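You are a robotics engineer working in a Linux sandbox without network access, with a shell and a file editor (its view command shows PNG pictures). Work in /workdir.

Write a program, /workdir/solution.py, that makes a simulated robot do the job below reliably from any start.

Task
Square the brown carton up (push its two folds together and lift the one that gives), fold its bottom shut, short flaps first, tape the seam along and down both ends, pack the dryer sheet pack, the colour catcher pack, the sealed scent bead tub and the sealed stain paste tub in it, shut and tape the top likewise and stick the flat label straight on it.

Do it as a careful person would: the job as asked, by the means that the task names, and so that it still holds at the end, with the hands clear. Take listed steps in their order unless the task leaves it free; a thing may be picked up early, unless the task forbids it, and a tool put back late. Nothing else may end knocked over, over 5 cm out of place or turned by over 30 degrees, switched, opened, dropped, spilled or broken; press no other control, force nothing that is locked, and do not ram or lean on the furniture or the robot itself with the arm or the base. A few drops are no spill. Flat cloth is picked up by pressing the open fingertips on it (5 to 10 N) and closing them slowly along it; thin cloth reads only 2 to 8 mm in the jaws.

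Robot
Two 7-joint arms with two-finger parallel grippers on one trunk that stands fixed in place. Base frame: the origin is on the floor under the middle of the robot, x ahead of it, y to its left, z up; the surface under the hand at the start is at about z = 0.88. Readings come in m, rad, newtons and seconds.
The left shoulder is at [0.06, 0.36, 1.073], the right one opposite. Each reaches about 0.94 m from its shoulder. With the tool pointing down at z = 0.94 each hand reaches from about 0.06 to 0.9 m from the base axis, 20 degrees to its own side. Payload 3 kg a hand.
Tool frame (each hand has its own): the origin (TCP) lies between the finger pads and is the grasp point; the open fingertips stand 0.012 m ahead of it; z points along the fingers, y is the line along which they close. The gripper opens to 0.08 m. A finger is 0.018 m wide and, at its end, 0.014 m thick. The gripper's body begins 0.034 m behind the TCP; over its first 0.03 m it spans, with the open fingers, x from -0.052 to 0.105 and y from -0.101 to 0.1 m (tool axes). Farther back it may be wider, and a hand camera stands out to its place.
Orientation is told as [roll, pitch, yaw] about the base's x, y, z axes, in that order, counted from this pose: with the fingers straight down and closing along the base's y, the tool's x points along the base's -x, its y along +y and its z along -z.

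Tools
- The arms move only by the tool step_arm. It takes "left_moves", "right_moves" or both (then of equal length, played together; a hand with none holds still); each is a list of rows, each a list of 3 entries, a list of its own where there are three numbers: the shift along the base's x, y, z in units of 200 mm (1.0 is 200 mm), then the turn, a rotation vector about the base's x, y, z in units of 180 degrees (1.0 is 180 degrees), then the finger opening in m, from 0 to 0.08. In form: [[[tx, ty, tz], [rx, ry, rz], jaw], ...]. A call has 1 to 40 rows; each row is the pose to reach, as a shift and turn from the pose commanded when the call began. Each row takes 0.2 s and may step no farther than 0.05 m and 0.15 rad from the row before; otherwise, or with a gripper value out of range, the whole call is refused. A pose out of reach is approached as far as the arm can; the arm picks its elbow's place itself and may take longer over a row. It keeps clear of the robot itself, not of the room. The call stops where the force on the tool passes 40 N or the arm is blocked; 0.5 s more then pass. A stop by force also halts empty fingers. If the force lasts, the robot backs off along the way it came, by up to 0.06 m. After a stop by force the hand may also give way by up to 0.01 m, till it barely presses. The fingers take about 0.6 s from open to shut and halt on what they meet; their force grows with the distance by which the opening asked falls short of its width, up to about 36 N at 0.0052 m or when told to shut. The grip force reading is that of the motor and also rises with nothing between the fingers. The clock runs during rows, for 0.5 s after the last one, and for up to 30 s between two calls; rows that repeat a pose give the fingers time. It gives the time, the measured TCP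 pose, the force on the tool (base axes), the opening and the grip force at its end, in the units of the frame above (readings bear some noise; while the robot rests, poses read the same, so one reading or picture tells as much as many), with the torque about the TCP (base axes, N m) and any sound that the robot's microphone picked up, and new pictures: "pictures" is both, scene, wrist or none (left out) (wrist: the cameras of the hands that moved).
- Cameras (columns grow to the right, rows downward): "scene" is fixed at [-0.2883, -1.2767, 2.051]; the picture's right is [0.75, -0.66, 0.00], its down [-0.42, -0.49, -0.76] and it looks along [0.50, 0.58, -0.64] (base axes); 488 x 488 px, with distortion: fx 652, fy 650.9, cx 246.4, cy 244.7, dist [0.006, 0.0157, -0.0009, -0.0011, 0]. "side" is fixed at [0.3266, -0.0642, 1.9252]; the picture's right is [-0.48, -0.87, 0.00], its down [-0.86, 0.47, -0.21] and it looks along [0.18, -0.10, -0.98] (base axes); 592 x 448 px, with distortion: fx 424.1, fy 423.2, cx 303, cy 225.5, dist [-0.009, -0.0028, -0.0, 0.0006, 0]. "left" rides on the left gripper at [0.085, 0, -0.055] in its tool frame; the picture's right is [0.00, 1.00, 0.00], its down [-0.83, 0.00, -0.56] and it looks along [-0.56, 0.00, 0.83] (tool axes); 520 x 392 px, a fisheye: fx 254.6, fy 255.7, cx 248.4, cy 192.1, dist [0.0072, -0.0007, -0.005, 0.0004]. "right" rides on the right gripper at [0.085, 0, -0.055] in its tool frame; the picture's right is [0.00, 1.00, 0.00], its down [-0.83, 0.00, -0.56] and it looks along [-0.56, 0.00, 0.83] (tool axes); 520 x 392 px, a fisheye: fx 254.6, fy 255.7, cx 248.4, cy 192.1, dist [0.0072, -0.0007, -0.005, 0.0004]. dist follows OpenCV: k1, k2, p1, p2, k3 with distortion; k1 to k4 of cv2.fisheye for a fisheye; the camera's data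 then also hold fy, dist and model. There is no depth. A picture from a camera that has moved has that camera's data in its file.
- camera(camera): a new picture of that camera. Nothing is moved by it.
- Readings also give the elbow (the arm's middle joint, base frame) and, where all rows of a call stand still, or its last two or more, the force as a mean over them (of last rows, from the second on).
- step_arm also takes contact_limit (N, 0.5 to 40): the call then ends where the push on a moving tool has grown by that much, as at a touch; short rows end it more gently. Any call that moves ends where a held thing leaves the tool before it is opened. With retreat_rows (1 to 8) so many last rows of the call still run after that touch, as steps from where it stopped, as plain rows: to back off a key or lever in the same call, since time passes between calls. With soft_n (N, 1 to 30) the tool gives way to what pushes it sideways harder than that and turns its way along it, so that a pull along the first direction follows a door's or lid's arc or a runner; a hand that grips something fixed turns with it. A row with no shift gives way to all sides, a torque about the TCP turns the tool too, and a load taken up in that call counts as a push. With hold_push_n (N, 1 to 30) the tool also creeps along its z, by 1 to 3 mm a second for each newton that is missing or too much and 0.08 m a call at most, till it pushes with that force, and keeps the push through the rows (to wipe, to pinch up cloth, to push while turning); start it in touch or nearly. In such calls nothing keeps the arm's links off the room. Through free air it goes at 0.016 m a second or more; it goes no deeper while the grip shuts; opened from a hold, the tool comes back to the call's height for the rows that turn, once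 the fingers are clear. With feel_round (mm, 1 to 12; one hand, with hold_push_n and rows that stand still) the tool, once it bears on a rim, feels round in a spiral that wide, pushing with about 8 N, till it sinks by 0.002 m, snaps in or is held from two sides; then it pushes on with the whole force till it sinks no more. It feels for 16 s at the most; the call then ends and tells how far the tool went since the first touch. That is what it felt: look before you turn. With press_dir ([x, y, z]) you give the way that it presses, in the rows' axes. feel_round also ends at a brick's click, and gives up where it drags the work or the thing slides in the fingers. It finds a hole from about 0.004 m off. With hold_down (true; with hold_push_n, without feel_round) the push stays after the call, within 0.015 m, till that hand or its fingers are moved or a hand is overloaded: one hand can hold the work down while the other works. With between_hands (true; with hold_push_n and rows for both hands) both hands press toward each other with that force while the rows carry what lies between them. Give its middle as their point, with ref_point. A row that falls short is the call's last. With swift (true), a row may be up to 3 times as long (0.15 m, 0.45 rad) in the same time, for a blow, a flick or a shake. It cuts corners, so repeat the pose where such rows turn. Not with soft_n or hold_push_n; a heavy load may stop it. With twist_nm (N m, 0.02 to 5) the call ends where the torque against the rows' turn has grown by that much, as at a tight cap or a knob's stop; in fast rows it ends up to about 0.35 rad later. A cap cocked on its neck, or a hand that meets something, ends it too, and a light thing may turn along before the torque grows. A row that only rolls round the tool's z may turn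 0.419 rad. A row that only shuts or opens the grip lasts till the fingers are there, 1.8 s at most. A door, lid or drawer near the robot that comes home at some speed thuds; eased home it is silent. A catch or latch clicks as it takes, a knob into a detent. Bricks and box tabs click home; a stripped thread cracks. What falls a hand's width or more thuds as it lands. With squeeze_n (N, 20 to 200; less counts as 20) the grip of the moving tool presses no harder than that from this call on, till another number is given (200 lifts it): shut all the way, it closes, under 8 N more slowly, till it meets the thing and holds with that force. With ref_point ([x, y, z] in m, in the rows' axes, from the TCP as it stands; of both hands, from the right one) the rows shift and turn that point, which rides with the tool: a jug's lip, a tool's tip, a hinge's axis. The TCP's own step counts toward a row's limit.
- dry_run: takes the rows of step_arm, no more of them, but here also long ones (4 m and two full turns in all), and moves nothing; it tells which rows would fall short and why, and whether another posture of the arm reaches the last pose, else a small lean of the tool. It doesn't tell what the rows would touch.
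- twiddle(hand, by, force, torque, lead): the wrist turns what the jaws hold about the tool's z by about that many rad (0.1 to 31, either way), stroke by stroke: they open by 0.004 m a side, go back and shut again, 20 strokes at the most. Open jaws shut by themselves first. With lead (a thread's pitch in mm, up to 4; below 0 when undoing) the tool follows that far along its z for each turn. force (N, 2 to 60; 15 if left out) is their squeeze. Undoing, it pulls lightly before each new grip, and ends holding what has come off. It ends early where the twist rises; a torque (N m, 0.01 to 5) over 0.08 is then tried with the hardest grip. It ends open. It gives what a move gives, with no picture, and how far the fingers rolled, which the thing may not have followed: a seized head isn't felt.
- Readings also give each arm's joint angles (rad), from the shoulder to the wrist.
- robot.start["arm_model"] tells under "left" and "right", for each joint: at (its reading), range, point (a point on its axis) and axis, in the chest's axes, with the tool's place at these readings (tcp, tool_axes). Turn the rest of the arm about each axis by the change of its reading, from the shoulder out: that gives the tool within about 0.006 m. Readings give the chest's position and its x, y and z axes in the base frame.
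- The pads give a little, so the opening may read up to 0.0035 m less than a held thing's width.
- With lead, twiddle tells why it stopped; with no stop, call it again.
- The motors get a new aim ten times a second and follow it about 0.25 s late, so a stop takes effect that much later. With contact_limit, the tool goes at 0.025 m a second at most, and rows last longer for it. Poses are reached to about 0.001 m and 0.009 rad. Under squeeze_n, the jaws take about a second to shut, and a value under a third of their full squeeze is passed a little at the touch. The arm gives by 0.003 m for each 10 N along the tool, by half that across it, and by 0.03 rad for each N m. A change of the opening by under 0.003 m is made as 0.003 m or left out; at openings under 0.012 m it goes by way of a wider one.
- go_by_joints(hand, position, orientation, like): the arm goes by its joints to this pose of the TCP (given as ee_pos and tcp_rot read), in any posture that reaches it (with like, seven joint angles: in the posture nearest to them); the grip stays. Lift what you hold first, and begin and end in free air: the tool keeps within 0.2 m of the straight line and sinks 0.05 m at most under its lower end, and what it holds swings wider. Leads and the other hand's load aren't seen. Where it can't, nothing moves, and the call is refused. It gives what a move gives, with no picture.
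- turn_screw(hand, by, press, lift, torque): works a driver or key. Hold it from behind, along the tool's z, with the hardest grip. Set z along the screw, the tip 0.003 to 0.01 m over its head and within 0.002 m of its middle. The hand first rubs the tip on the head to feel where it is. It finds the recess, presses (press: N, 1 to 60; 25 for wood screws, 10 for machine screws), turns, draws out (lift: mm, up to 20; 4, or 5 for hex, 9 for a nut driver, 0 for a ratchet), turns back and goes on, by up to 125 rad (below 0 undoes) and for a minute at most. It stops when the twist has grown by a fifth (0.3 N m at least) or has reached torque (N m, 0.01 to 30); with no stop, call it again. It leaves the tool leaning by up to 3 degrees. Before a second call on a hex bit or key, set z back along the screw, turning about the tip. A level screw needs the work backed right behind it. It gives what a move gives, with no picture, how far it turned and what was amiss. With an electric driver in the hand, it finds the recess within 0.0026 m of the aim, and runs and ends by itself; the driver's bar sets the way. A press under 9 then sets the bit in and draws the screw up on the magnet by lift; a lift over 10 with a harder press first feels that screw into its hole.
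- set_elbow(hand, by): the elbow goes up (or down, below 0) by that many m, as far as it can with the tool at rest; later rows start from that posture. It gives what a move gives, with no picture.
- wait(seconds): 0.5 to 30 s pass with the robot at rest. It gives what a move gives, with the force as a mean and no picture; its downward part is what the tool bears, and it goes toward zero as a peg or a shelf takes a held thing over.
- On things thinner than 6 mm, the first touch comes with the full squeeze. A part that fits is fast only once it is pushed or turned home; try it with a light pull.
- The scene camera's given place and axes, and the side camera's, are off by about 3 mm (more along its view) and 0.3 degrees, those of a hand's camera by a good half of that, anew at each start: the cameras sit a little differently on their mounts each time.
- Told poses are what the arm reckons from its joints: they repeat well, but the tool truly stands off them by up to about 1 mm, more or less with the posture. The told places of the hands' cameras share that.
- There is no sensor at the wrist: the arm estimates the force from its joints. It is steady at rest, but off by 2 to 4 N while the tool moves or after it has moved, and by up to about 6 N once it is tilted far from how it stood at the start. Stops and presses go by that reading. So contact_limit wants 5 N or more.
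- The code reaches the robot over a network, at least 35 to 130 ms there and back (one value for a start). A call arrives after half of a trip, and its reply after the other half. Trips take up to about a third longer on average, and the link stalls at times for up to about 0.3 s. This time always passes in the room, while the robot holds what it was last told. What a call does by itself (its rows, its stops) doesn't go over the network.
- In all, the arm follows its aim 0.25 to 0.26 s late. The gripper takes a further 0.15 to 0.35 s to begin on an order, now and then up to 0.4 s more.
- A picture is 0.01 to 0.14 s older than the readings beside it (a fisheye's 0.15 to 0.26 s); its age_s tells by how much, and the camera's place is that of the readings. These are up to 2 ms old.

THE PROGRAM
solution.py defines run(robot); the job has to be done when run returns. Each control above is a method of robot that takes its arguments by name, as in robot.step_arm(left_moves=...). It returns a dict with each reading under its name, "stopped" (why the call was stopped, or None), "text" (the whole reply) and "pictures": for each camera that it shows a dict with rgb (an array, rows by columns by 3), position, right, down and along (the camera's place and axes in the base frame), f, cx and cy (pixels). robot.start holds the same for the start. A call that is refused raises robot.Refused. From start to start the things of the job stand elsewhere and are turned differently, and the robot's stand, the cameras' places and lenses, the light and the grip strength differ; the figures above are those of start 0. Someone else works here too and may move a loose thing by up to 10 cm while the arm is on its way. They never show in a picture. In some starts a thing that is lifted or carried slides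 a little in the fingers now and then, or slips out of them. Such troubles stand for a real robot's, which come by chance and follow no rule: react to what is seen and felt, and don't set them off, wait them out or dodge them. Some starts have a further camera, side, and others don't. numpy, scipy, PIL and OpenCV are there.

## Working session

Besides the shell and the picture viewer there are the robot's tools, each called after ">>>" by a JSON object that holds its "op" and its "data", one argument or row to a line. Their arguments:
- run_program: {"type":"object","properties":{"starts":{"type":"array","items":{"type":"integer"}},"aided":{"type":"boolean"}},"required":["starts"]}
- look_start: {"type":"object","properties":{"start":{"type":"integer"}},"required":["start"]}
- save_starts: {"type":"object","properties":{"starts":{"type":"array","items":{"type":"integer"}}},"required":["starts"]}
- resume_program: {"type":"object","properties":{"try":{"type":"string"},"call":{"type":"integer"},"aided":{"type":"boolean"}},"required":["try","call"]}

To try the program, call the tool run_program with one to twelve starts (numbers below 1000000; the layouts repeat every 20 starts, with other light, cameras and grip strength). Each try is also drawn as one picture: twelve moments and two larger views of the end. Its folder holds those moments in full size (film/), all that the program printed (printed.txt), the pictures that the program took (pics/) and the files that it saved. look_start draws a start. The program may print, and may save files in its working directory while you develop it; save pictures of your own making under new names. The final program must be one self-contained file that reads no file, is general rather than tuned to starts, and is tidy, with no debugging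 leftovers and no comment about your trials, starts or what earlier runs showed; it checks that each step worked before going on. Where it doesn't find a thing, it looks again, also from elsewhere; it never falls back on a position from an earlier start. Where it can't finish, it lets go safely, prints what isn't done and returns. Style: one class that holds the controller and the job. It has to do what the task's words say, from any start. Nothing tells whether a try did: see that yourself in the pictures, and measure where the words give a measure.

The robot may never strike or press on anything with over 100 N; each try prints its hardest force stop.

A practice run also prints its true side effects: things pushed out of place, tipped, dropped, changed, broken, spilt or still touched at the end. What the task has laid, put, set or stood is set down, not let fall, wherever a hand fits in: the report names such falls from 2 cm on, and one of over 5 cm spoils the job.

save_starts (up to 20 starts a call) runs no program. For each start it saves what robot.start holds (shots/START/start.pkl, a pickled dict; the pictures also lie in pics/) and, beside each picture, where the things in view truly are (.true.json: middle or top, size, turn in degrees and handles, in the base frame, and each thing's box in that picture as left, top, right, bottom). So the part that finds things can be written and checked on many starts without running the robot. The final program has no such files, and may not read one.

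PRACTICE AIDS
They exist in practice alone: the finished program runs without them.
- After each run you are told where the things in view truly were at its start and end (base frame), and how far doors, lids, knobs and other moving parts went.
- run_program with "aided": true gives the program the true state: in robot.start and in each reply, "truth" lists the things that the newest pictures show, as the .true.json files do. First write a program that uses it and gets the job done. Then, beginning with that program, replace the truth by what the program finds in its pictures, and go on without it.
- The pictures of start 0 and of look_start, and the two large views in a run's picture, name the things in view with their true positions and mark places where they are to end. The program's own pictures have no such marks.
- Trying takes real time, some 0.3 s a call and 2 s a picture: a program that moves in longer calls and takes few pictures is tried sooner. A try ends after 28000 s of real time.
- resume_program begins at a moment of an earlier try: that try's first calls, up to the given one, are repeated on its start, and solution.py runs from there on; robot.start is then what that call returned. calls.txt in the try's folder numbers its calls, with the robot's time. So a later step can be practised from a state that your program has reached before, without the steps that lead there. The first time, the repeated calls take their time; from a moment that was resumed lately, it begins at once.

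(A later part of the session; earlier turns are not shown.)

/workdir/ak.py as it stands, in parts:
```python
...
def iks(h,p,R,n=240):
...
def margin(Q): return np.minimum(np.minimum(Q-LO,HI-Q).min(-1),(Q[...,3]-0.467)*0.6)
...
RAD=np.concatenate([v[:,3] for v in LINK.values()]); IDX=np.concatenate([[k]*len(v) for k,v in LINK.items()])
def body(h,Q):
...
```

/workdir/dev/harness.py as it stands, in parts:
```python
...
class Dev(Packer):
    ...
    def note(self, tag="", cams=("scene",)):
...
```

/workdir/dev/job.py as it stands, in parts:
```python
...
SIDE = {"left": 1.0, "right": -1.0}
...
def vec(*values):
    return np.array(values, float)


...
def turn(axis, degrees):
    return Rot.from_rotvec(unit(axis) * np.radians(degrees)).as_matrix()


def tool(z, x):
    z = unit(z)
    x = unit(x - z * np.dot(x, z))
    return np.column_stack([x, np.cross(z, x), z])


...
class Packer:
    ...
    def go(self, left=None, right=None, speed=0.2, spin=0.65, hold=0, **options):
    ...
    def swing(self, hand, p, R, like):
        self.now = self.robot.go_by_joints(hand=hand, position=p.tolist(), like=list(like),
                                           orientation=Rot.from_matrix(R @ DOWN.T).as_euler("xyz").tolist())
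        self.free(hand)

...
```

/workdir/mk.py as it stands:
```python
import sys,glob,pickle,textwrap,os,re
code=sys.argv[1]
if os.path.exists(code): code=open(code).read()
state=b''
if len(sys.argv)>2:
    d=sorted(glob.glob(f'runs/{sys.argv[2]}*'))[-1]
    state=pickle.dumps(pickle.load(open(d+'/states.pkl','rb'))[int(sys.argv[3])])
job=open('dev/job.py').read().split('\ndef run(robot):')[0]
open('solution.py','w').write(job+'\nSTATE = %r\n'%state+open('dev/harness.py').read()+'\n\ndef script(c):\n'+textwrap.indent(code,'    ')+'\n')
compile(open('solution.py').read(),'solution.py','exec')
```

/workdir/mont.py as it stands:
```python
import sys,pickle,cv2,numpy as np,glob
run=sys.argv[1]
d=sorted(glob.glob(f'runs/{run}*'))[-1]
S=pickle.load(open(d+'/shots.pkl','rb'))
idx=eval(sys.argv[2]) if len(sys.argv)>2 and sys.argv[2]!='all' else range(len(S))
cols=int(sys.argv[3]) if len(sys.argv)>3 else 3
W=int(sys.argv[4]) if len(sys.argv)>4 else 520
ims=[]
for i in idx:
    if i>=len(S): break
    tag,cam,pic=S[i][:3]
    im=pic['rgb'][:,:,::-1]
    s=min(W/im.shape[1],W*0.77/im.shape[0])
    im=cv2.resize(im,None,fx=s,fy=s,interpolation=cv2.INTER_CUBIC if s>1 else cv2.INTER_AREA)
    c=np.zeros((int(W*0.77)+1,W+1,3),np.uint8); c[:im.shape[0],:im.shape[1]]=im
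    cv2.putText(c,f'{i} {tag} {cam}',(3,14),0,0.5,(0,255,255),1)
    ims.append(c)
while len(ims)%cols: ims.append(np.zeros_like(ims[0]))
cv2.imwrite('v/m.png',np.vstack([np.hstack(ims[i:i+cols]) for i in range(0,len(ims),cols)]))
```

View /workdir/v/m.png

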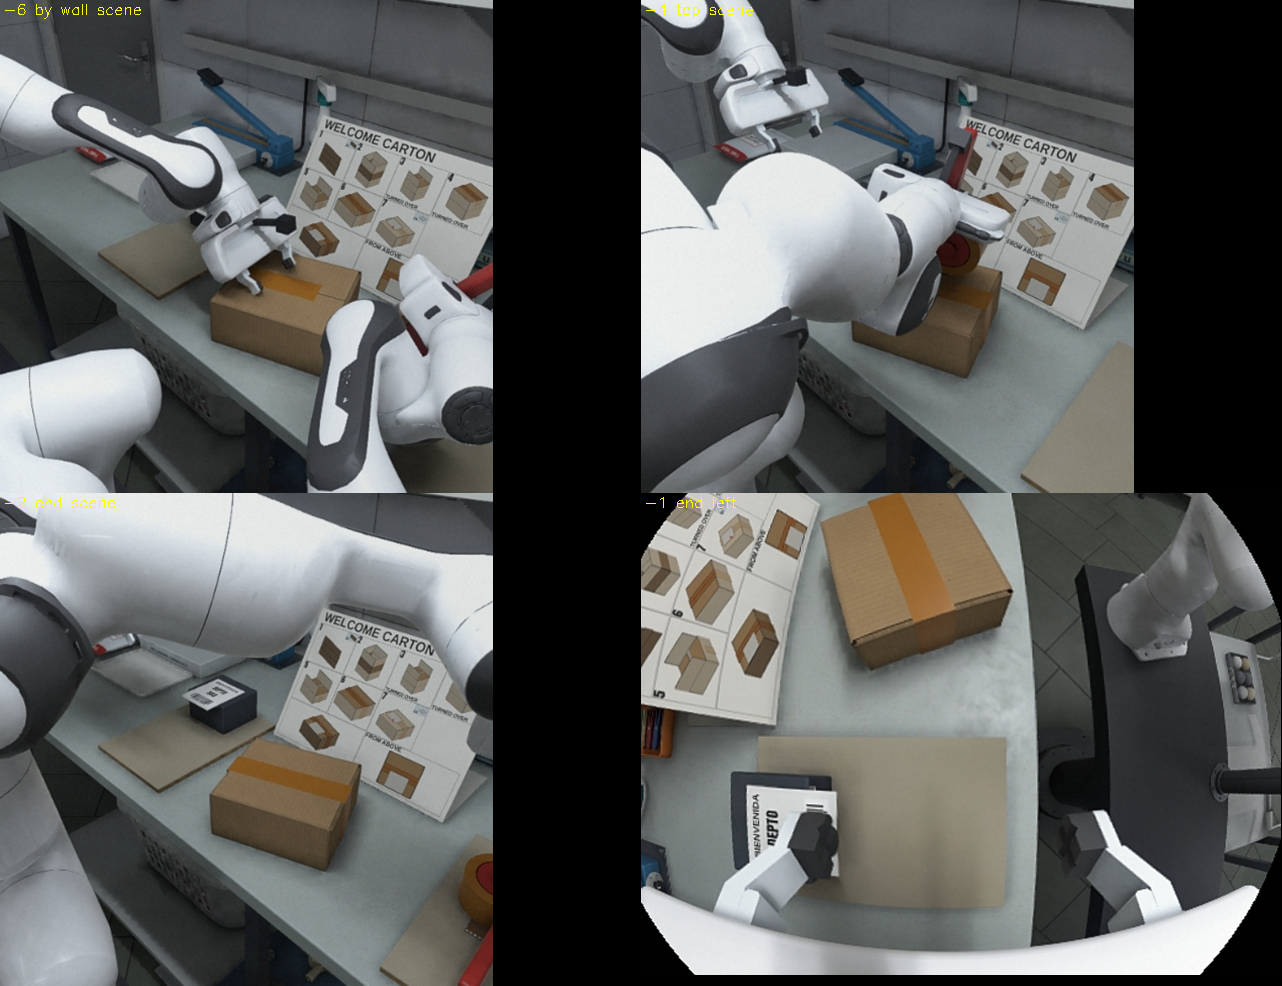

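```bash
cd /workdir; grep heard runs/045*/printed.txt; python3 - <<'E'
import json,glob
for f in glob.glob('shots/11/pics/*true.json'):
    for t in json.load(open(f)):
        if 'label' in t['name']: print(f[-20:],t)
E
python3 mk.py "c.find_carton()
L=vec(0.64,0.02,0.967)
c.go(left=(L+vec(-0.08,0,0.1),turn(Y,-20)@DOWN))
c.note('a',('left',))
c.state()
c.go(left=(L+vec(-0.12,0,0.03),turn(Y,-40)@DOWN))
c.note('b',('left',))
c.state()
c.go(left=[(L+vec(-0.12,0,0.12),turn(Y,-20)@DOWN),(L+vec(-0.05,0.1,0.1),tool(-Z,Y)),(L+vec(-0.05,0.1,-0.04),tool(-Z,Y))])
c.note('c',('left',))
c.go(left=[(L+vec(-0.05,0.1,0.1),tool(-Z,Y))])
c.go(right=[(vec(0.56,-0.4,1.2),turn(Y,-30)@DOWN),(vec(0.64,-0.4,1.04),turn(Y,-30)@DOWN)])
c.note('leaf',('right',))" 050 392
```

```text
   [105] heard: rip
   [107] heard: rip, rip, rip
   [110] heard: rip, rip
   [112] heard: snap
   [140] heard: rip
   [142] heard: rip, rip, rip
   [145] heard: rip, rip
   [147] heard: snapTraceback (most recent call last):
  File "<stdin>", line 4, in <module>
TypeError: string indices must be integers, not 'str'
```

>>> {"op": "resume_program", "data": {
  "try": "050_start11",
  "call": 392,
  "aided": true
}}

```text
start 11: the program ran to its end; ended at 654 s after 10 calls; force stops 0; side effects: none; picture: runs/051_start11/film.png
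truly, at the start (base frame, m): brown carton middle [0.553, -0.233, 0.882], turned -89.0 degrees; dryer sheet pack middle [0.52, 0.075, 0.917], turned -90.0 degrees; brown carton inside top [0.513, -0.234, 0.976], turned -89.0 degrees; colour catcher pack middle [0.52, -0.035, 0.915], turned -90.0 degrees; sealed scent bead tub middle [0.44, 0.075, 0.916], turned -90.0 degrees; sealed stain paste tub middle [0.44, -0.035, 0.912], turned -90.0 degrees; flat label middle [0.64, 0.02, 0.967], turned -90.0 degrees; label feeder middle [0.666, 0.02, 0.929], turned -90.0 degrees; supplies work board middle [0.565, 0.02, 0.886], turned -90.0 degrees; brown carton back bottom flap middle [0.464, -0.42, 0.892], turned to 0.0 degrees (shut 90.0, open 0.0); brown carton back wall middle [0.557, -0.418, 0.892], turned to 178.0 degrees (shut 90.0, open 0.0); brown carton right bottom flap middle [0.469, -0.433, 0.885], turned to -0.0 degrees (shut 90.0, open 0.0); brown carton right wall middle [0.557, -0.431, 0.885], turned to 2.0 degrees (shut 90.0, open 0.0); brown carton back top flap middle [0.65, -0.416, 0.892], turned to 0.0 degrees (shut 90.0, open 0.0); brown carton right top flap middle [0.646, -0.429, 0.885], turned to -0.0 degrees (shut 90.0, open 0.0); brown carton front bottom flap middle [0.46, -0.235, 0.882], turned to 0.0 degrees (shut 90.0, open 0.0)
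truly, at the end (base frame, m): brown carton middle [0.609, -0.279, 0.927], turned -69.0 degrees; flat label middle [0.64, 0.02, 0.967], turned -90.0 degrees; brown carton right top flap middle [0.542, -0.369, 0.969], turned to 90.0 degrees (shut 90.0, open 0.0); brown carton right wall middle [0.559, -0.413, 0.927], turned to 89.8 degrees (shut 90.0, open 0.0); brown carton front top flap middle [0.565, -0.296, 0.973], turned to 90.3 degrees (shut 90.0, open 0.0); label feeder middle [0.666, 0.02, 0.929], turned -90.0 degrees; brown carton back top flap middle [0.477, -0.329, 0.973], turned to 90.3 degrees (shut 90.0, open 0.0); carton leaflet middle [0.806, -0.316, 1.013], turned -90.0 degrees; supplies work board middle [0.565, 0.02, 0.886], turned -90.0 degrees; brown carton left top flap middle [0.5, -0.256, 0.969], turned to 90.0 degrees (shut 90.0, open 0.0); brown carton back bottom flap middle [0.477, -0.329, 0.882], turned to 90.0 degrees (shut 90.0, open 0.0); brown carton back wall middle [0.433, -0.346, 0.927], turned to 90.2 degrees (shut 90.0, open 0.0); brown carton left wall middle [0.483, -0.212, 0.927], turned to 89.8 degrees (shut 90.0, open 0.0); red tape gun middle [0.554, -0.683, 0.921], turned 3.0 degrees; weighing tray middle [0.68, 0.37, 0.886], turned -90.0 degrees; tape gun work board middle [0.556, -0.68, 0.886], turned -86.0 degrees
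truly, parts that move: brown carton back bottom flap turns from 90 (shut) to 0 (open) degrees: 0 at the start, 0 to 90 on the way, 90 at the end; brown carton back wall turns from 90 (shut) to 0 (open) degrees: 178 at the start, 90.2 to 178 on the way, 90.2 at the end; brown carton right bottom flap turns from 90 (shut) to 0 (open) degrees: -0 at the start, -0 to -0 on the way, -0 at the end; brown carton right wall turns from 90 (shut) to 0 (open) degrees: 2 at the start, 2 to 89.8 on the way, 89.8 at the end; brown carton back top flap turns from 90 (shut) to 0 (open) degrees: 0 at the start, 0 to 90.3 on the way, 90.3 at the end; brown carton right top flap turns from 90 (shut) to 0 (open) degrees: -0 at the start, -0 to 90 on the way, 90 at the end; brown carton front bottom flap turns from 90 (shut) to 0 (open) degrees: 0 at the start, 0 to 90 on the way, 90 at the end; brown carton front top flap turns from 90 (shut) to 0 (open) degrees: 90.1 at the start, 47.6 to 90.3 on the way, 90.3 at the end
[395] a [0.609, -0.279, 0.927] -69.0 90 a=89.8 bB=90 bt=90 ft=90 lt=90 rt=90 F [-3. -1.  1.] [-1. -3. -1.] err [0 0 1] [ 0  0 -1] gun [  47.   17. -249.] 0.0601
[395]  t=642.5
     l p=[0.5597 0.0197 1.0677] F=[-2.9, -0.6, 0.7] T=[-0.03, -0.29, 0.23] w=0.0799 q=[ 1.17  0.06 -0.55  2.11 -0.26  0.71  0.81]
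     r p=[ 0.5081 -0.7023  1.1703] F=[-1.4, -3.0, -1.1] T=[0.24, -0.07, 0.0] w=0.0601 q=[-0.24 -0.12 -0.44  1.99  0.13  1.08 -0.78]
[397] b [0.609, -0.279, 0.927] -69.0 90 a=89.8 bB=90 bt=90 fB=90 ft=90 lB=90 lt=90 F [-2.  1. -3.] [-2. -3. -1.] err [-1  0  0] [ 0  0 -1] gun [  47.   17. -249.] 0.0601
[397]  t=644.0
     l p=[0.519  0.0197 0.9969] F=[-1.7, 0.7, -3.1] T=[-0.09, -0.21, -0.02] w=0.0799 q=[ 1.21  0.05 -0.57  2.35 -1.17  0.41  1.68]
     r p=[ 0.5081 -0.7023  1.1703] F=[-1.8, -3.2, -1.1] T=[0.18, -0.12, -0.01] w=0.0601 q=[-0.24 -0.12 -0.44  1.99  0.13  1.08 -0.78]
[399] c [0.609, -0.279, 0.927] -69.0 90 a=89.8 bt=90 ft=90 lt=90 rt=90 F [-1.  0.  1.] [-1. -2. -1.] err [0 1 0] [0 0 0] gun [  47.   17. -250.] 0.0601
[402] leaf [0.609, -0.279, 0.927] -69.0 90 a=89.8 bB=90 bt=90 ft=90 lt=90 rt=90 F [-1. -1. -1.] [-2. -4.  2.] err [0 0 0] [0 0 0] gun [-115. -283.  -90.] 0.0601
```

```bash
cd /workdir && python3 mont.py 051 "[1,2,3,4]" 2 700; python3 -c "
import pickle,glob
S=pickle.load(open(glob.glob('runs/051*')[0]+'/shots.pkl','rb'));print([v for k,v in S[1][3].items() if 'label' in k])"; grep -n heard runs/050*/printed.txt | head -3;  grep -n -B1 -A1 "rip, snap" runs/050*/calls.txt | cut -c1-300
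```

```text
[{'name': 'flat label', 'centre': [0.64, 0.02, 0.967], 'size': [0.091, 0.114, 0.0], 'yaw': -90.0, 'tilt': 0, 'foot_top_z': [0.966, 0.968]}, {'name': 'label feeder', 'centre': [0.666, 0.02, 0.929], 'size': [0.12, 0.118, 0.075], 'yaw': -90.0, 'tilt': 0, 'foot_top_z': [0.892, 0.967]}]
8:   [343] heard: rip, snap, rip, rip
10:   [345] heard: rip, rip, rip
11:   [348] heard: rip, rip
```

View /workdir/v/m.png

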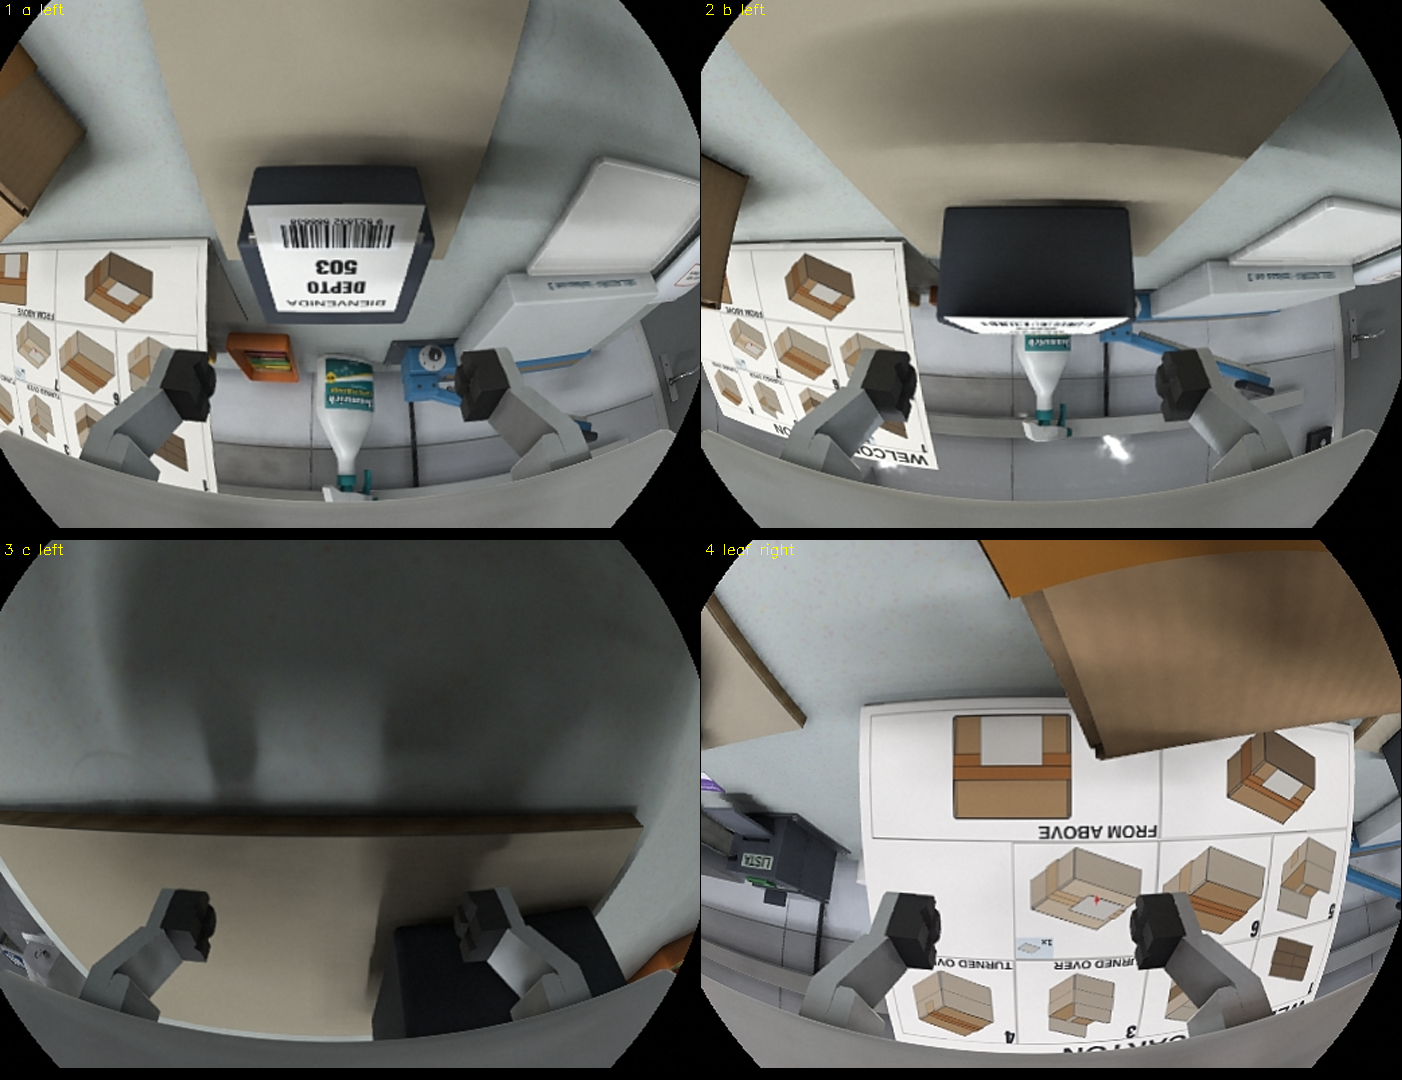

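```bash
cd /workdir && ls runs/050*/film; python3 -c "
import cv2,glob
im=cv2.imread(glob.glob('runs/050*/film.png')[0]);print(im.shape)
h=im.shape[0]
cv2.imwrite('v/a.png',im[int(h*0.55):])"
```

```text
00_429s.png
01_478s.png
02_493s.png
03_503s.png
04_521s.png
05_530s.png
06_558s.png
07_586s.png
08_602s.png
09_612s.png
10_628s.png
11_639s.png
(1000, 1280, 3)
```

View /workdir/v/a.png

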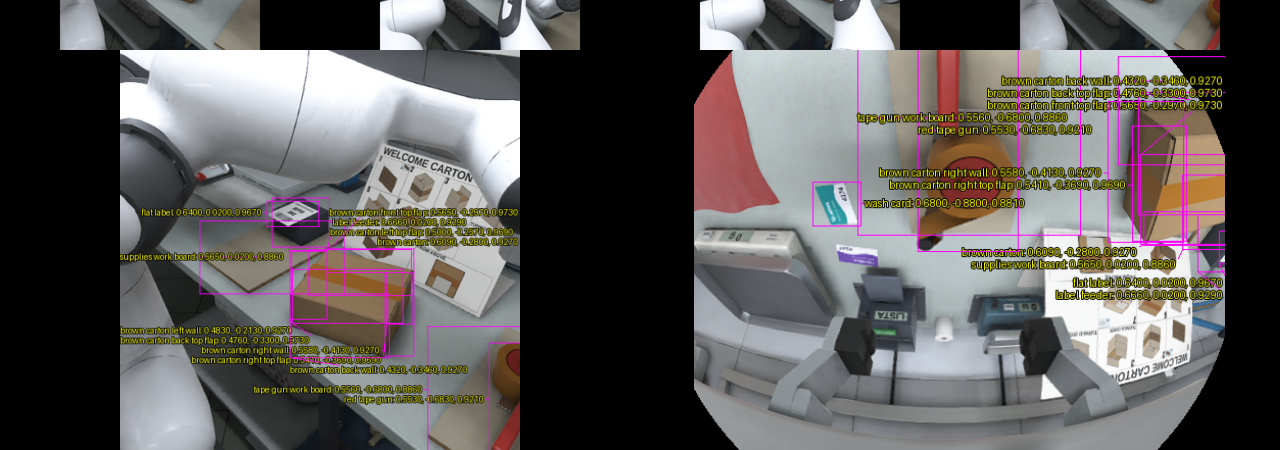

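```bash
cd /workdir && cat > /tmp/k5.py <<'E'
import sys; sys.path[:0]=['/workdir','/workdir/dev']
from ak import *; from job import *
np.set_printoptions(precision=2,suppress=True,linewidth=160)
for dx,dy in ((0,0),(-.1,.05),(-.1,.15),(.067,.154),(0,.2)):
  for h in ('left','right'):
    for cam in (1,-1):
        out=[]
        R=turn(Y,35)@tool(X,cam*Y)
        s=SIDE[h]
        for p,RR in ((vec(.64+dx,.02+dy,.967),R),(vec(.6+dx,-.32+s*.05+dy,1.0),turn(Z,-90*s)@R),(vec(.6+dx,-.3+s*.05+dy,1.0),turn(Z,20-90*s)@R)):
            Q=iks(h,p,RR)
            if len(Q):
                B=body(h,Q); ok=((B[:,IDX>=4,2]-RAD[IDX>=4]>0.87)|(B[:,IDX>=4,0]<0.25)).all(1); Q=Q[ok]
                Q=Q[np.abs(Q[:,0])<1.7]
            out.append('none' if not len(Q) else '%.2f %s'%(margin(Q).max(),Q[margin(Q).argmax()]))
        print(dx,dy,h,cam,*out)
E
python3 /tmp/k5.py
```

```text
0 0 left 1 0.94 [-0.13  0.45  0.76  2.04 -1.91  0.69  0.5 ] 0.59 [ 0.13  1.03  0.97  1.44  0.02  0.34 -2.64] 0.65 [ 0.08  1.01  0.9   1.55 -0.94  0.07 -1.52]
0 0 left -1 0.94 [-0.11  0.45  0.74  2.04 -1.91  0.68 -2.64] 0.59 [ 0.12  1.04  0.99  1.44 -0.02  0.34  0.52] 0.65 [0.5  0.73 0.51 1.54 0.95 0.08 0.16]
0 0 right 1 0.90 [-0.25  0.65  1.01  1.98 -1.96  0.89 -2.74] 0.96 [-0.86  0.28  0.61  2.07  0.8   1.27 -0.68] 0.86 [-1.3   0.86  1.27  1.9   0.08  1.33 -0.37]
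0 0 right -1 0.90 [-0.19  0.6   0.93  1.97 -1.92  0.84  0.42] 0.55 [-1.57  1.15  1.49  2.12 -0.23  1.01 -3.1 ] 0.45 [-1.38  1.28  1.5   1.89 -0.33  1.38 -3.19]
-0.1 0.05 left 1 0.72 [-1.24 -0.43  1.75  2.32 -1.94  0.15  1.02] 0.70 [-0.2   1.03  1.18  1.92 -0.65  0.13 -2.09] 0.74 [-0.22  0.99  1.15  1.85 -1.84  0.17 -0.7 ]
-0.1 0.05 left -1 0.72 [-1.24 -0.44  1.74  2.32 -1.94  0.14 -2.11] 0.83 [ 0.21  0.57  0.79  1.86  1.09  0.27 -0.22] 0.86 [ 1.69  0.55 -0.85  1.91  1.97  0.52 -0.27]
-0.1 0.05 right 1 0.93 [ 1.57  0.42 -0.84  2.11 -1.41  0.39 -2.57] 0.66 [ 1.24  1.02 -1.74  2.38  1.52  2.15 -1.04] 0.85 [ 1.18  0.8  -1.58  2.19  1.22  2.06 -1.2 ]
-0.1 0.05 right -1 0.94 [ 1.26  0.33 -0.49  2.1  -1.52  0.51  0.59] 0.53 [ 1.32 -1.19 -1.53  2.51 -0.3   0.87 -3.  ] 0.50 [-1.62  1.23  1.59  2.31 -0.31  1.19 -3.14]
-0.1 0.15 left 1 0.57 [-1.   -0.13  1.37  2.47 -2.3   0.3   1.07] 0.71 [-0.53  1.02  1.31  2.18 -0.65  0.13 -2.19] 0.72 [-0.56  1.01  1.29  2.1  -1.9   0.16 -0.77]
-0.1 0.15 left -1 0.56 [-1.04 -1.12  1.72  2.47  2.29  0.31  0.52] 0.95 [ 0.46  0.26  0.31  2.08  1.47  0.58 -0.49] 0.90 [ 0.72  0.2   0.11  2.13  1.91  0.32 -0.61]
-0.1 0.15 right 1 0.83 [ 1.56  0.61 -0.75  1.85 -1.03  0.45 -2.81] 0.58 [ 1.66  0.56 -1.77  2.46  1.45  1.61 -0.85] 0.79 [ 1.43  0.78 -1.6   2.25  1.37  1.96 -1.04]
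-0.1 0.15 right -1 0.85 [ 1.7   0.7  -0.92  1.88 -0.84  0.36  0.23] 0.47 [-1.61  1.24  1.59  2.57 -0.46  0.67 -2.76] 0.56 [-1.44  1.16  1.58  2.37 -0.26  0.96 -3.07]
0.067 0.154 left 1 0.72 [-0.33  0.43  0.61  2.01 -2.14  0.4   0.54] 0.71 [-0.29  1.02  1.13  1.65  0.01  0.45 -2.81] 0.69 [-0.37  1.04  1.12  1.8  -0.73  0.12 -1.95]
0.067 0.154 left -1 0.72 [-0.32  0.42  0.6   2.01 -2.14  0.39 -2.59] 0.71 [-0.29  1.02  1.13  1.65  0.02  0.45  0.33] 0.77 [ 0.02  0.64  0.75  1.76  1.01  0.2  -0.1 ]
0.067 0.154 right 1 0.52 [ 1.02  0.86 -0.41  1.33 -0.93  0.46 -3.12] 0.91 [-1.05  0.81  1.25  1.99  0.28  0.8  -0.15] 0.75 [-0.9   0.95  1.21  1.72  0.09  1.17 -0.2 ]
0.067 0.154 right -1 0.56 [ 1.39  1.1  -0.95  1.4  -0.    0.3  -0.49] 0.63 [-1.14  1.1   1.4   1.99 -0.15  0.78 -3.  ] 0.50 [-0.97  1.19  1.39  1.72 -0.22  1.18 -3.14]
0 0.2 left 1 0.58 [-1.08  0.58  1.33  2.31 -2.28  0.62  0.42] 0.80 [-0.54  0.93  1.27  2.01  0.04  0.31 -2.83] 0.68 [-0.61  1.04  1.22  2.04 -1.25  0.1  -1.52]
0 0.2 left -1 0.58 [-1.08  0.58  1.32  2.31 -2.28  0.62 -2.71] 0.91 [-0.46  0.79  1.19  1.99  0.42  0.34  0.04] 0.94 [ 1.58  0.57 -1.11  2.04  1.9   0.87 -0.37]
0 0.2 right 1 0.56 [ 1.22  0.84 -0.51  1.4  -0.85  0.51 -3.07] 0.90 [ 1.11  0.37 -1.09  2.14  1.38  1.35 -0.7 ] 0.92 [-0.98  0.8   1.28  2.01  0.23  1.   -0.25]
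0 0.2 right -1 0.59 [ 1.55  1.09 -1.    1.46 -0.02  0.37 -0.39] 0.68 [-1.23  1.04  1.47  2.25 -0.14  0.61 -2.95] 0.56 [-1.07  1.17  1.45  2.01 -0.23  1.   -3.07]
```

```bash
cd /workdir && cat > /tmp/s.py <<'E'
c.find_carton()
L=vec(0.64,0.02,0.967)
R=turn(Y,35)@tool(X,Y)
p=L+vec(-0.057+0.005,0,0.006)
def lab(tag):
    c.note(tag,('right',))
    print('    label',c.truth['flat label'],c.now['left_gripper_width'],c.now['left_grip_force'])
c.go(left=[(L+vec(-0.1,0,0.15),tool(-Z,Y),0.03),(p+vec(-0.05,0,0.03),R),(p+vec(-0.03,0,0.0),R)],
     right=[(vec(0.58,-0.4,1.2),turn(X,-40)@tool(Y,Z),0.08),(vec(0.6,-0.2,1.1),turn(X,-40)@tool(Y,Z))])
c.go(right=[(vec(0.6,-0.16,1.06),turn(X,-5)@tool(Y,Z))])
c.state()
lab('before')
c.go(left=(p,),speed=0.03,hold=1)
lab('in')
c.go(left=(None,None,0.0),hold=3)
lab('pinched')
c.state()
c.go(left=(p+vec(-0.002,0,0.02),),speed=0.03)
lab('up2')
c.go(left=(p+vec(-0.002,0,0.05),),speed=0.03)
lab('up5')
c.go(left=(p+vec(-0.002,0,0.1),),speed=0.05)
lab('up10')
c.go(left=(p+vec(-0.002,0,0.15),),speed=0.05)
lab('up15')
c.note('',('left','scene'))
c.state()
E
python3 mk.py /tmp/s.py 050 392
```

```text
(no output)
```

>>> {"op": "resume_program", "data": {
  "try": "050_start11",
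  "call": 392,
  "aided": true
}}

```text
start 11: the program ran to its end; ended at 662 s after 18 calls; force stops 0; side effects: none; picture: runs/052_start11/film.png
truly, at the start (base frame, m): brown carton middle [0.553, -0.233, 0.882], turned -89.0 degrees; dryer sheet pack middle [0.52, 0.075, 0.917], turned -90.0 degrees; brown carton inside top [0.513, -0.234, 0.976], turned -89.0 degrees; colour catcher pack middle [0.52, -0.035, 0.915], turned -90.0 degrees; sealed scent bead tub middle [0.44, 0.075, 0.916], turned -90.0 degrees; sealed stain paste tub middle [0.44, -0.035, 0.912], turned -90.0 degrees; flat label middle [0.64, 0.02, 0.967], turned -90.0 degrees; label feeder middle [0.666, 0.02, 0.929], turned -90.0 degrees; supplies work board middle [0.565, 0.02, 0.886], turned -90.0 degrees; brown carton back bottom flap middle [0.464, -0.42, 0.892], turned to 0.0 degrees (shut 90.0, open 0.0); brown carton back wall middle [0.557, -0.418, 0.892], turned to 178.0 degrees (shut 90.0, open 0.0); brown carton right bottom flap middle [0.469, -0.433, 0.885], turned to -0.0 degrees (shut 90.0, open 0.0); brown carton right wall middle [0.557, -0.431, 0.885], turned to 2.0 degrees (shut 90.0, open 0.0); brown carton back top flap middle [0.65, -0.416, 0.892], turned to 0.0 degrees (shut 90.0, open 0.0); brown carton right top flap middle [0.646, -0.429, 0.885], turned to -0.0 degrees (shut 90.0, open 0.0); brown carton front bottom flap middle [0.46, -0.235, 0.882], turned to 0.0 degrees (shut 90.0, open 0.0)
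truly, at the end (base frame, m): brown carton middle [0.609, -0.279, 0.927], turned -69.0 degrees; flat label middle [0.64, 0.02, 0.967], turned -90.0 degrees; brown carton front top flap middle [0.565, -0.296, 0.973], turned to 90.3 degrees (shut 90.0, open 0.0); brown carton left top flap middle [0.5, -0.256, 0.969], turned to 90.0 degrees (shut 90.0, open 0.0); brown carton left wall middle [0.483, -0.212, 0.927], turned to 89.8 degrees (shut 90.0, open 0.0); label feeder middle [0.666, 0.02, 0.929], turned -90.0 degrees; brown carton back top flap middle [0.477, -0.329, 0.973], turned to 90.3 degrees (shut 90.0, open 0.0); brown carton right top flap middle [0.542, -0.369, 0.969], turned to 90.0 degrees (shut 90.0, open 0.0); supplies work board middle [0.565, 0.02, 0.886], turned -90.0 degrees; carton leaflet middle [0.806, -0.316, 1.013], turned -90.0 degrees; brown carton back bottom flap middle [0.477, -0.329, 0.882], turned to 90.0 degrees (shut 90.0, open 0.0); brown carton back wall middle [0.433, -0.346, 0.927], turned to 90.2 degrees (shut 90.0, open 0.0); brown carton right wall middle [0.559, -0.413, 0.927], turned to 89.8 degrees (shut 90.0, open 0.0); clothes peg jaw middle [0.956, -0.096, 0.888], turned to -0.0 degrees (shut 0.0, open 16.0); clothes peg middle [0.964, -0.1, 0.888], turned -88.0 degrees; moisture meter middle [0.972, -0.22, 0.893], turned -90.0 degrees
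truly, parts that move: brown carton back bottom flap turns from 90 (shut) to 0 (open) degrees: 0 at the start, 0 to 90 on the way, 90 at the end; brown carton back wall turns from 90 (shut) to 0 (open) degrees: 178 at the start, 90.2 to 178 on the way, 90.2 at the end; brown carton right bottom flap turns from 90 (shut) to 0 (open) degrees: -0 at the start, -0 to -0 on the way, -0 at the end; brown carton right wall turns from 90 (shut) to 0 (open) degrees: 2 at the start, 2 to 89.8 on the way, 89.8 at the end; brown carton back top flap turns from 90 (shut) to 0 (open) degrees: 0 at the start, 0 to 90.3 on the way, 90.3 at the end; brown carton right top flap turns from 90 (shut) to 0 (open) degrees: -0 at the start, -0 to 90 on the way, 90 at the end; brown carton front bottom flap turns from 90 (shut) to 0 (open) degrees: 0 at the start, 0 to 0 on the way, 0 at the end; brown carton left wall turns from 90 (shut) to 0 (open) degrees: 89.8 at the start, 89.8 to 89.8 on the way, 89.8 at the end
: -90.0, 'tilt': 0, 'foot_top_z': [0.966, 0.968]} 0.0297 0.1
[398] in [0.609, -0.279, 0.927] -69.0 90 a=89.8 bB=90 bt=90 ft=90 lt=90 rt=90 F [-25.  -3.  29.] [ 2. -2.  2.] err [-6 -1 12] [-2 -1  1]
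    label {'name': 'flat label', 'centre': [0.64, 0.02, 0.968], 'size': [0.091, 0.114, 0.0], 'yaw': -90.0, 'tilt': 0, 'foot_top_z': [0.966, 0.969]} 0.0255 0.0
[400] pinched [0.609, -0.279, 0.927] -69.0 90 a=89.8 bB=90 bt=90 ft=90 lt=90 rt=90 F [-0.  3. 21.] [ 0. -2. -0.] err [5 6 9] [-1 -1  0]
    label {'name': 'flat label', 'centre': [0.64, 0.02, 0.973], 'size': [0.091, 0.114, 0.0], 'yaw': -90.0, 'tilt': 0, 'foot_top_z': [0.966, 0.981]} 0.0 24.1
[400]  t=655.4
     l p=[0.5925 0.0256 0.9822] F=[5.7, 5.1, 18.4] T=[-0.15, -0.24, 0.37] w=0.0000 q=[-1.37 -0.98  1.63  2.14  1.82  1.24  1.73]
     r p=[ 0.5993 -0.1606  1.0603] F=[-0.2, -2.0, -0.6] T=[-0.03, -0.01, -0.33] w=0.0801 q=[ 0.04  0.23 -0.05  2.14  1.52  1.52  0.77]
[402] up2 [0.609, -0.279, 0.927] -69.0 90 a=89.8 bB=90 bt=90 ft=90 lt=90 rt=90 F [-2.  0. -2.] [-1. -2. -1.] err [ 0 -1  0] [ 0 -1  0]
    label {'name': 'flat label', 'centre': [0.64, 0.02, 0.967], 'size': [0.091, 0.114, 0.0], 'yaw': -90.0, 'tilt': 0, 'foot_top_z': [0.966, 0.968]} 0.0 24.1
[404] up5 [0.609, -0.279, 0.927] -69.0 90 a=89.8 bB=90 bt=90 ft=90 lt=90 rt=90 F [-1.  1. -2.] [-1. -2. -0.] err [0 0 0] [-1 -1  0]
    label {'name': 'flat label', 'centre': [0.64, 0.02, 0.967], 'size': [0.091, 0.114, 0.0], 'yaw': -90.0, 'tilt': 0, 'foot_top_z': [0.966, 0.968]} 0.0 24.4
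[406] up10 [0.609, -0.279, 0.927] -69.0 90 a=89.8 bB=90 bt=90 ft=90 lt=90 rt=90 F [-1.  0. -2.] [-1. -1. -1.] err [ 0 -1  0] [-1 -1  0]
    label {'name': 'flat label', 'centre': [0.64, 0.02, 0.967], 'size': [0.091, 0.114, 0.0], 'yaw': -90.0, 'tilt': 0, 'foot_top_z': [0.966, 0.968]} 0.0 23.7
[408] up15 [0.609, -0.279, 0.927] -69.0 90 a=89.8 bB=90 bt=90 ft=90 lt=90 rt=90 F [-1. -1. -3.] [-1. -2. -1.] err [0 0 0] [ 0 -1  0]
    label {'name': 'flat label', 'centre': [0.64, 0.02, 0.967], 'size': [0.091, 0.114, 0.0], 'yaw': -90.0, 'tilt': 0, 'foot_top_z': [0.966, 0.968]} 0.0 24.3
[410]  [0.609, -0.279, 0.927] -69.0 90 a=89.8 bB=90 bt=90 ft=90 lt=90 rt=90 F [-1. -1. -3.] [-1. -2. -1.] err [0 0 0] [ 0 -1  0]
[410]  t=662.0
     l p=[0.5861 0.0202 1.1231] F=[-1.4, -0.7, -2.8] T=[-0.19, -0.01, -0.08] w=0.0000 q=[-1.27 -0.91  1.37  2.04  1.59  1.37  1.93]
     r p=[ 0.5995 -0.1608  1.0601] F=[-0.8, -1.5, -0.7] T=[0.0, 0.03, -0.4] w=0.0801 q=[ 0.04  0.23 -0.05  2.14  1.52  1.52  0.77]
```

```bash
cd /workdir && python3 mont.py 052 "[2,3,4,5,6,7,8,9]" 3 520
```

```text
(no output)
```

View /workdir/v/m.png

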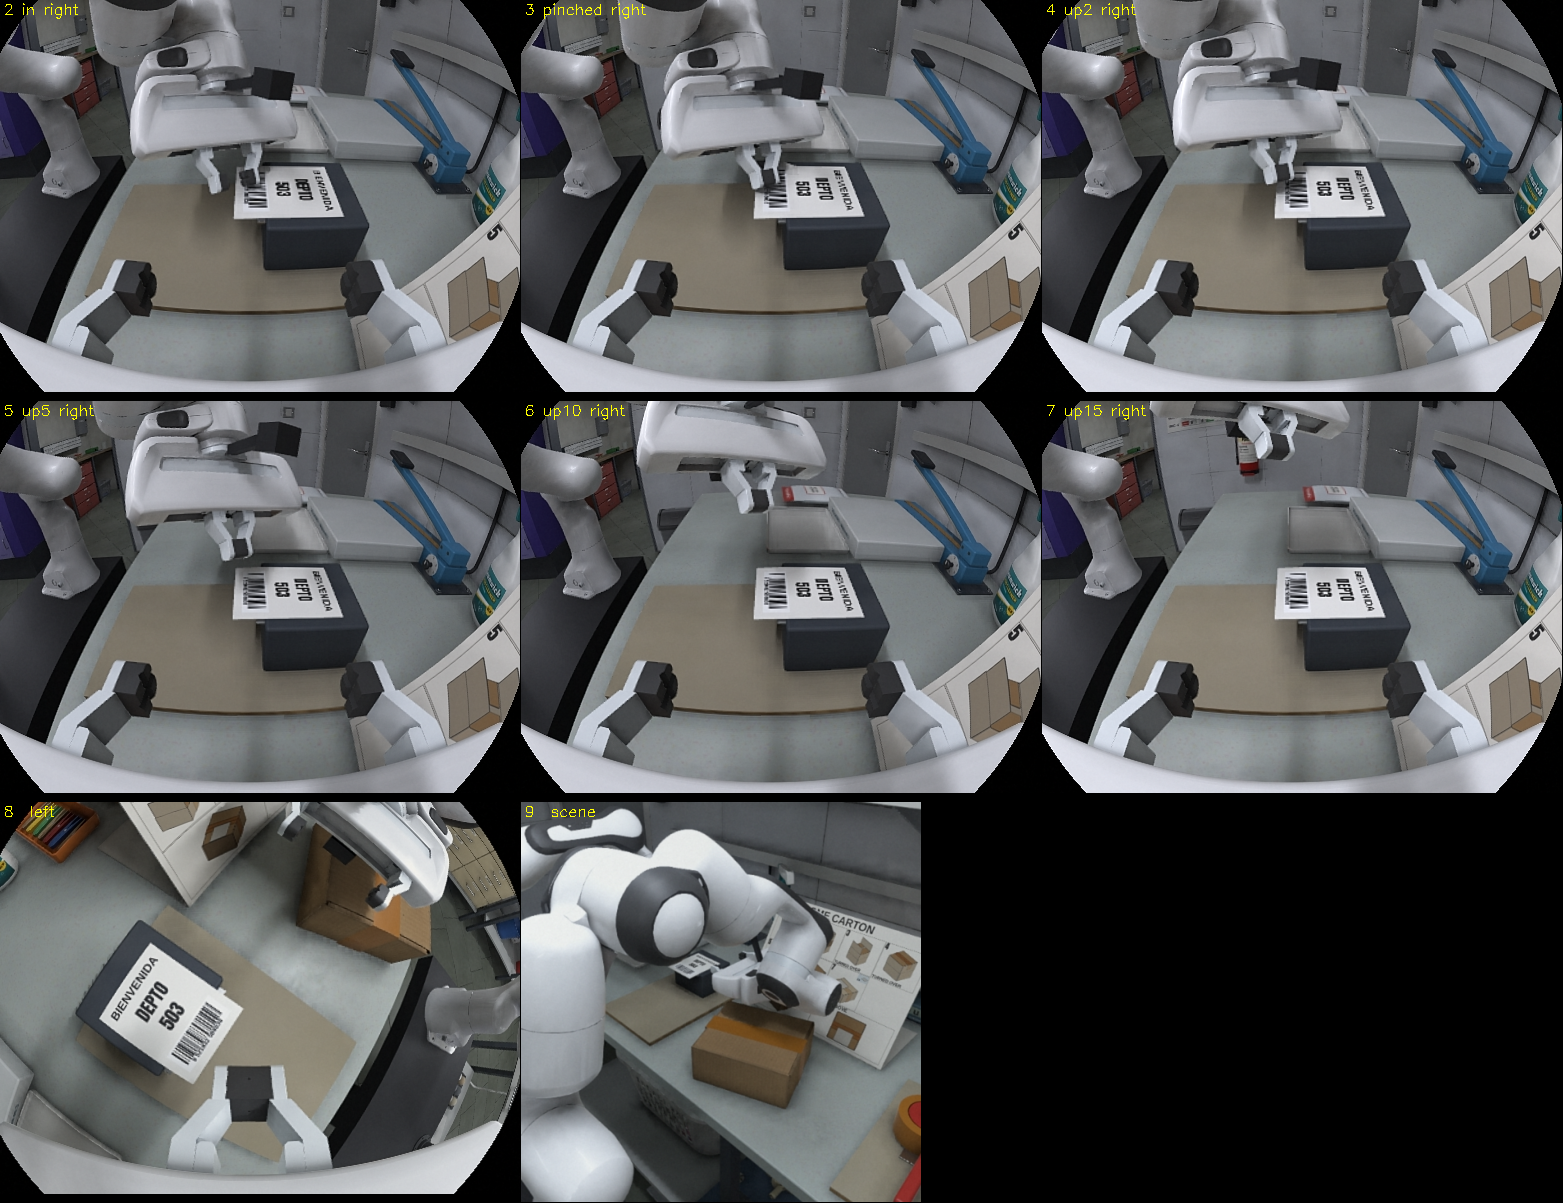

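```bash
cd /workdir && head -8 runs/052*/printed.txt | cut -c1-400
```

```text
   [394] left hand out of reach, approached as far as the arm can: row 6 (row 6: joint 7 at its end (1 is at the shoulder); short by 0.004 m and 0.122 rad)
[395]  t=645.1
     l p=[ 0.4834 -0.0131  1.1664] F=[-2.4, -1.9, -0.1] T=[0.13, -0.02, 0.19] w=0.0297 q=[-0.9  -0.99  1.12  2.21  1.54  1.39  2.07]
     r p=[ 0.5992 -0.1611  1.0606] F=[-1.7, -2.2, 0.5] T=[-0.1, -0.09, -0.42] w=0.0801 q=[ 0.04  0.23 -0.05  2.14  1.52  1.52  0.77]
[396] before [0.609, -0.279, 0.927] -69.0 90 a=89.8 bB=90 bt=90 ft=90 lt=90 rt=90 F [-2. -2. -0.] [-2. -2.  0.] err [0 0 0] [-1 -1  1]
    label {'name': 'flat label', 'centre': [0.64, 0.02, 0.967], 'size': [0.091, 0.114, 0.0], 'yaw': -90.0, 'tilt': 0, 'foot_top_z': [0.966, 0.968]} 0.0297 0.1
[398] in [0.609, -0.279, 0.927] -69.0 90 a=89.8 bB=90 bt=90 ft=90 lt=90 rt=90 F [-25.  -3.  29.] [ 2. -2.  2.] err [-6 -1 12] [-2 -1  1]
    label {'name': 'flat label', 'centre': [0.64, 0.02, 0.968], 'size': [0.091, 0.114, 0.0], 'yaw': -90.0, 'tilt': 0, 'foot_top_z': [0.966, 0.969]} 0.0255 0.0
```

```bash
cd /workdir && python3 - <<'E'
s=open('/tmp/s.py').read()
a=s.index('c.go(left=[(L+'); b=s.index('     right=[(vec(0.58')
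s=s[:a]+"c.swing('left',p+vec(-0.05,0,0.15),R,[-0.3,0.45,0.8,2.1,-2.0,0.6,0.5])\nc.state()\nc.go(left=[(p+vec(-0.05,0,0.03),R,0.03),(p+vec(-0.03,0,0.0),R)],\n"+s[b:]
s=s.replace("print('    label',c.truth['flat label'],","print('    label',*list(c.truth['flat label'].values())[1:],")
open('/tmp/s.py','w').write(s)
E
python3 mk.py /tmp/s.py 050 392
```

```text
(no output)
```

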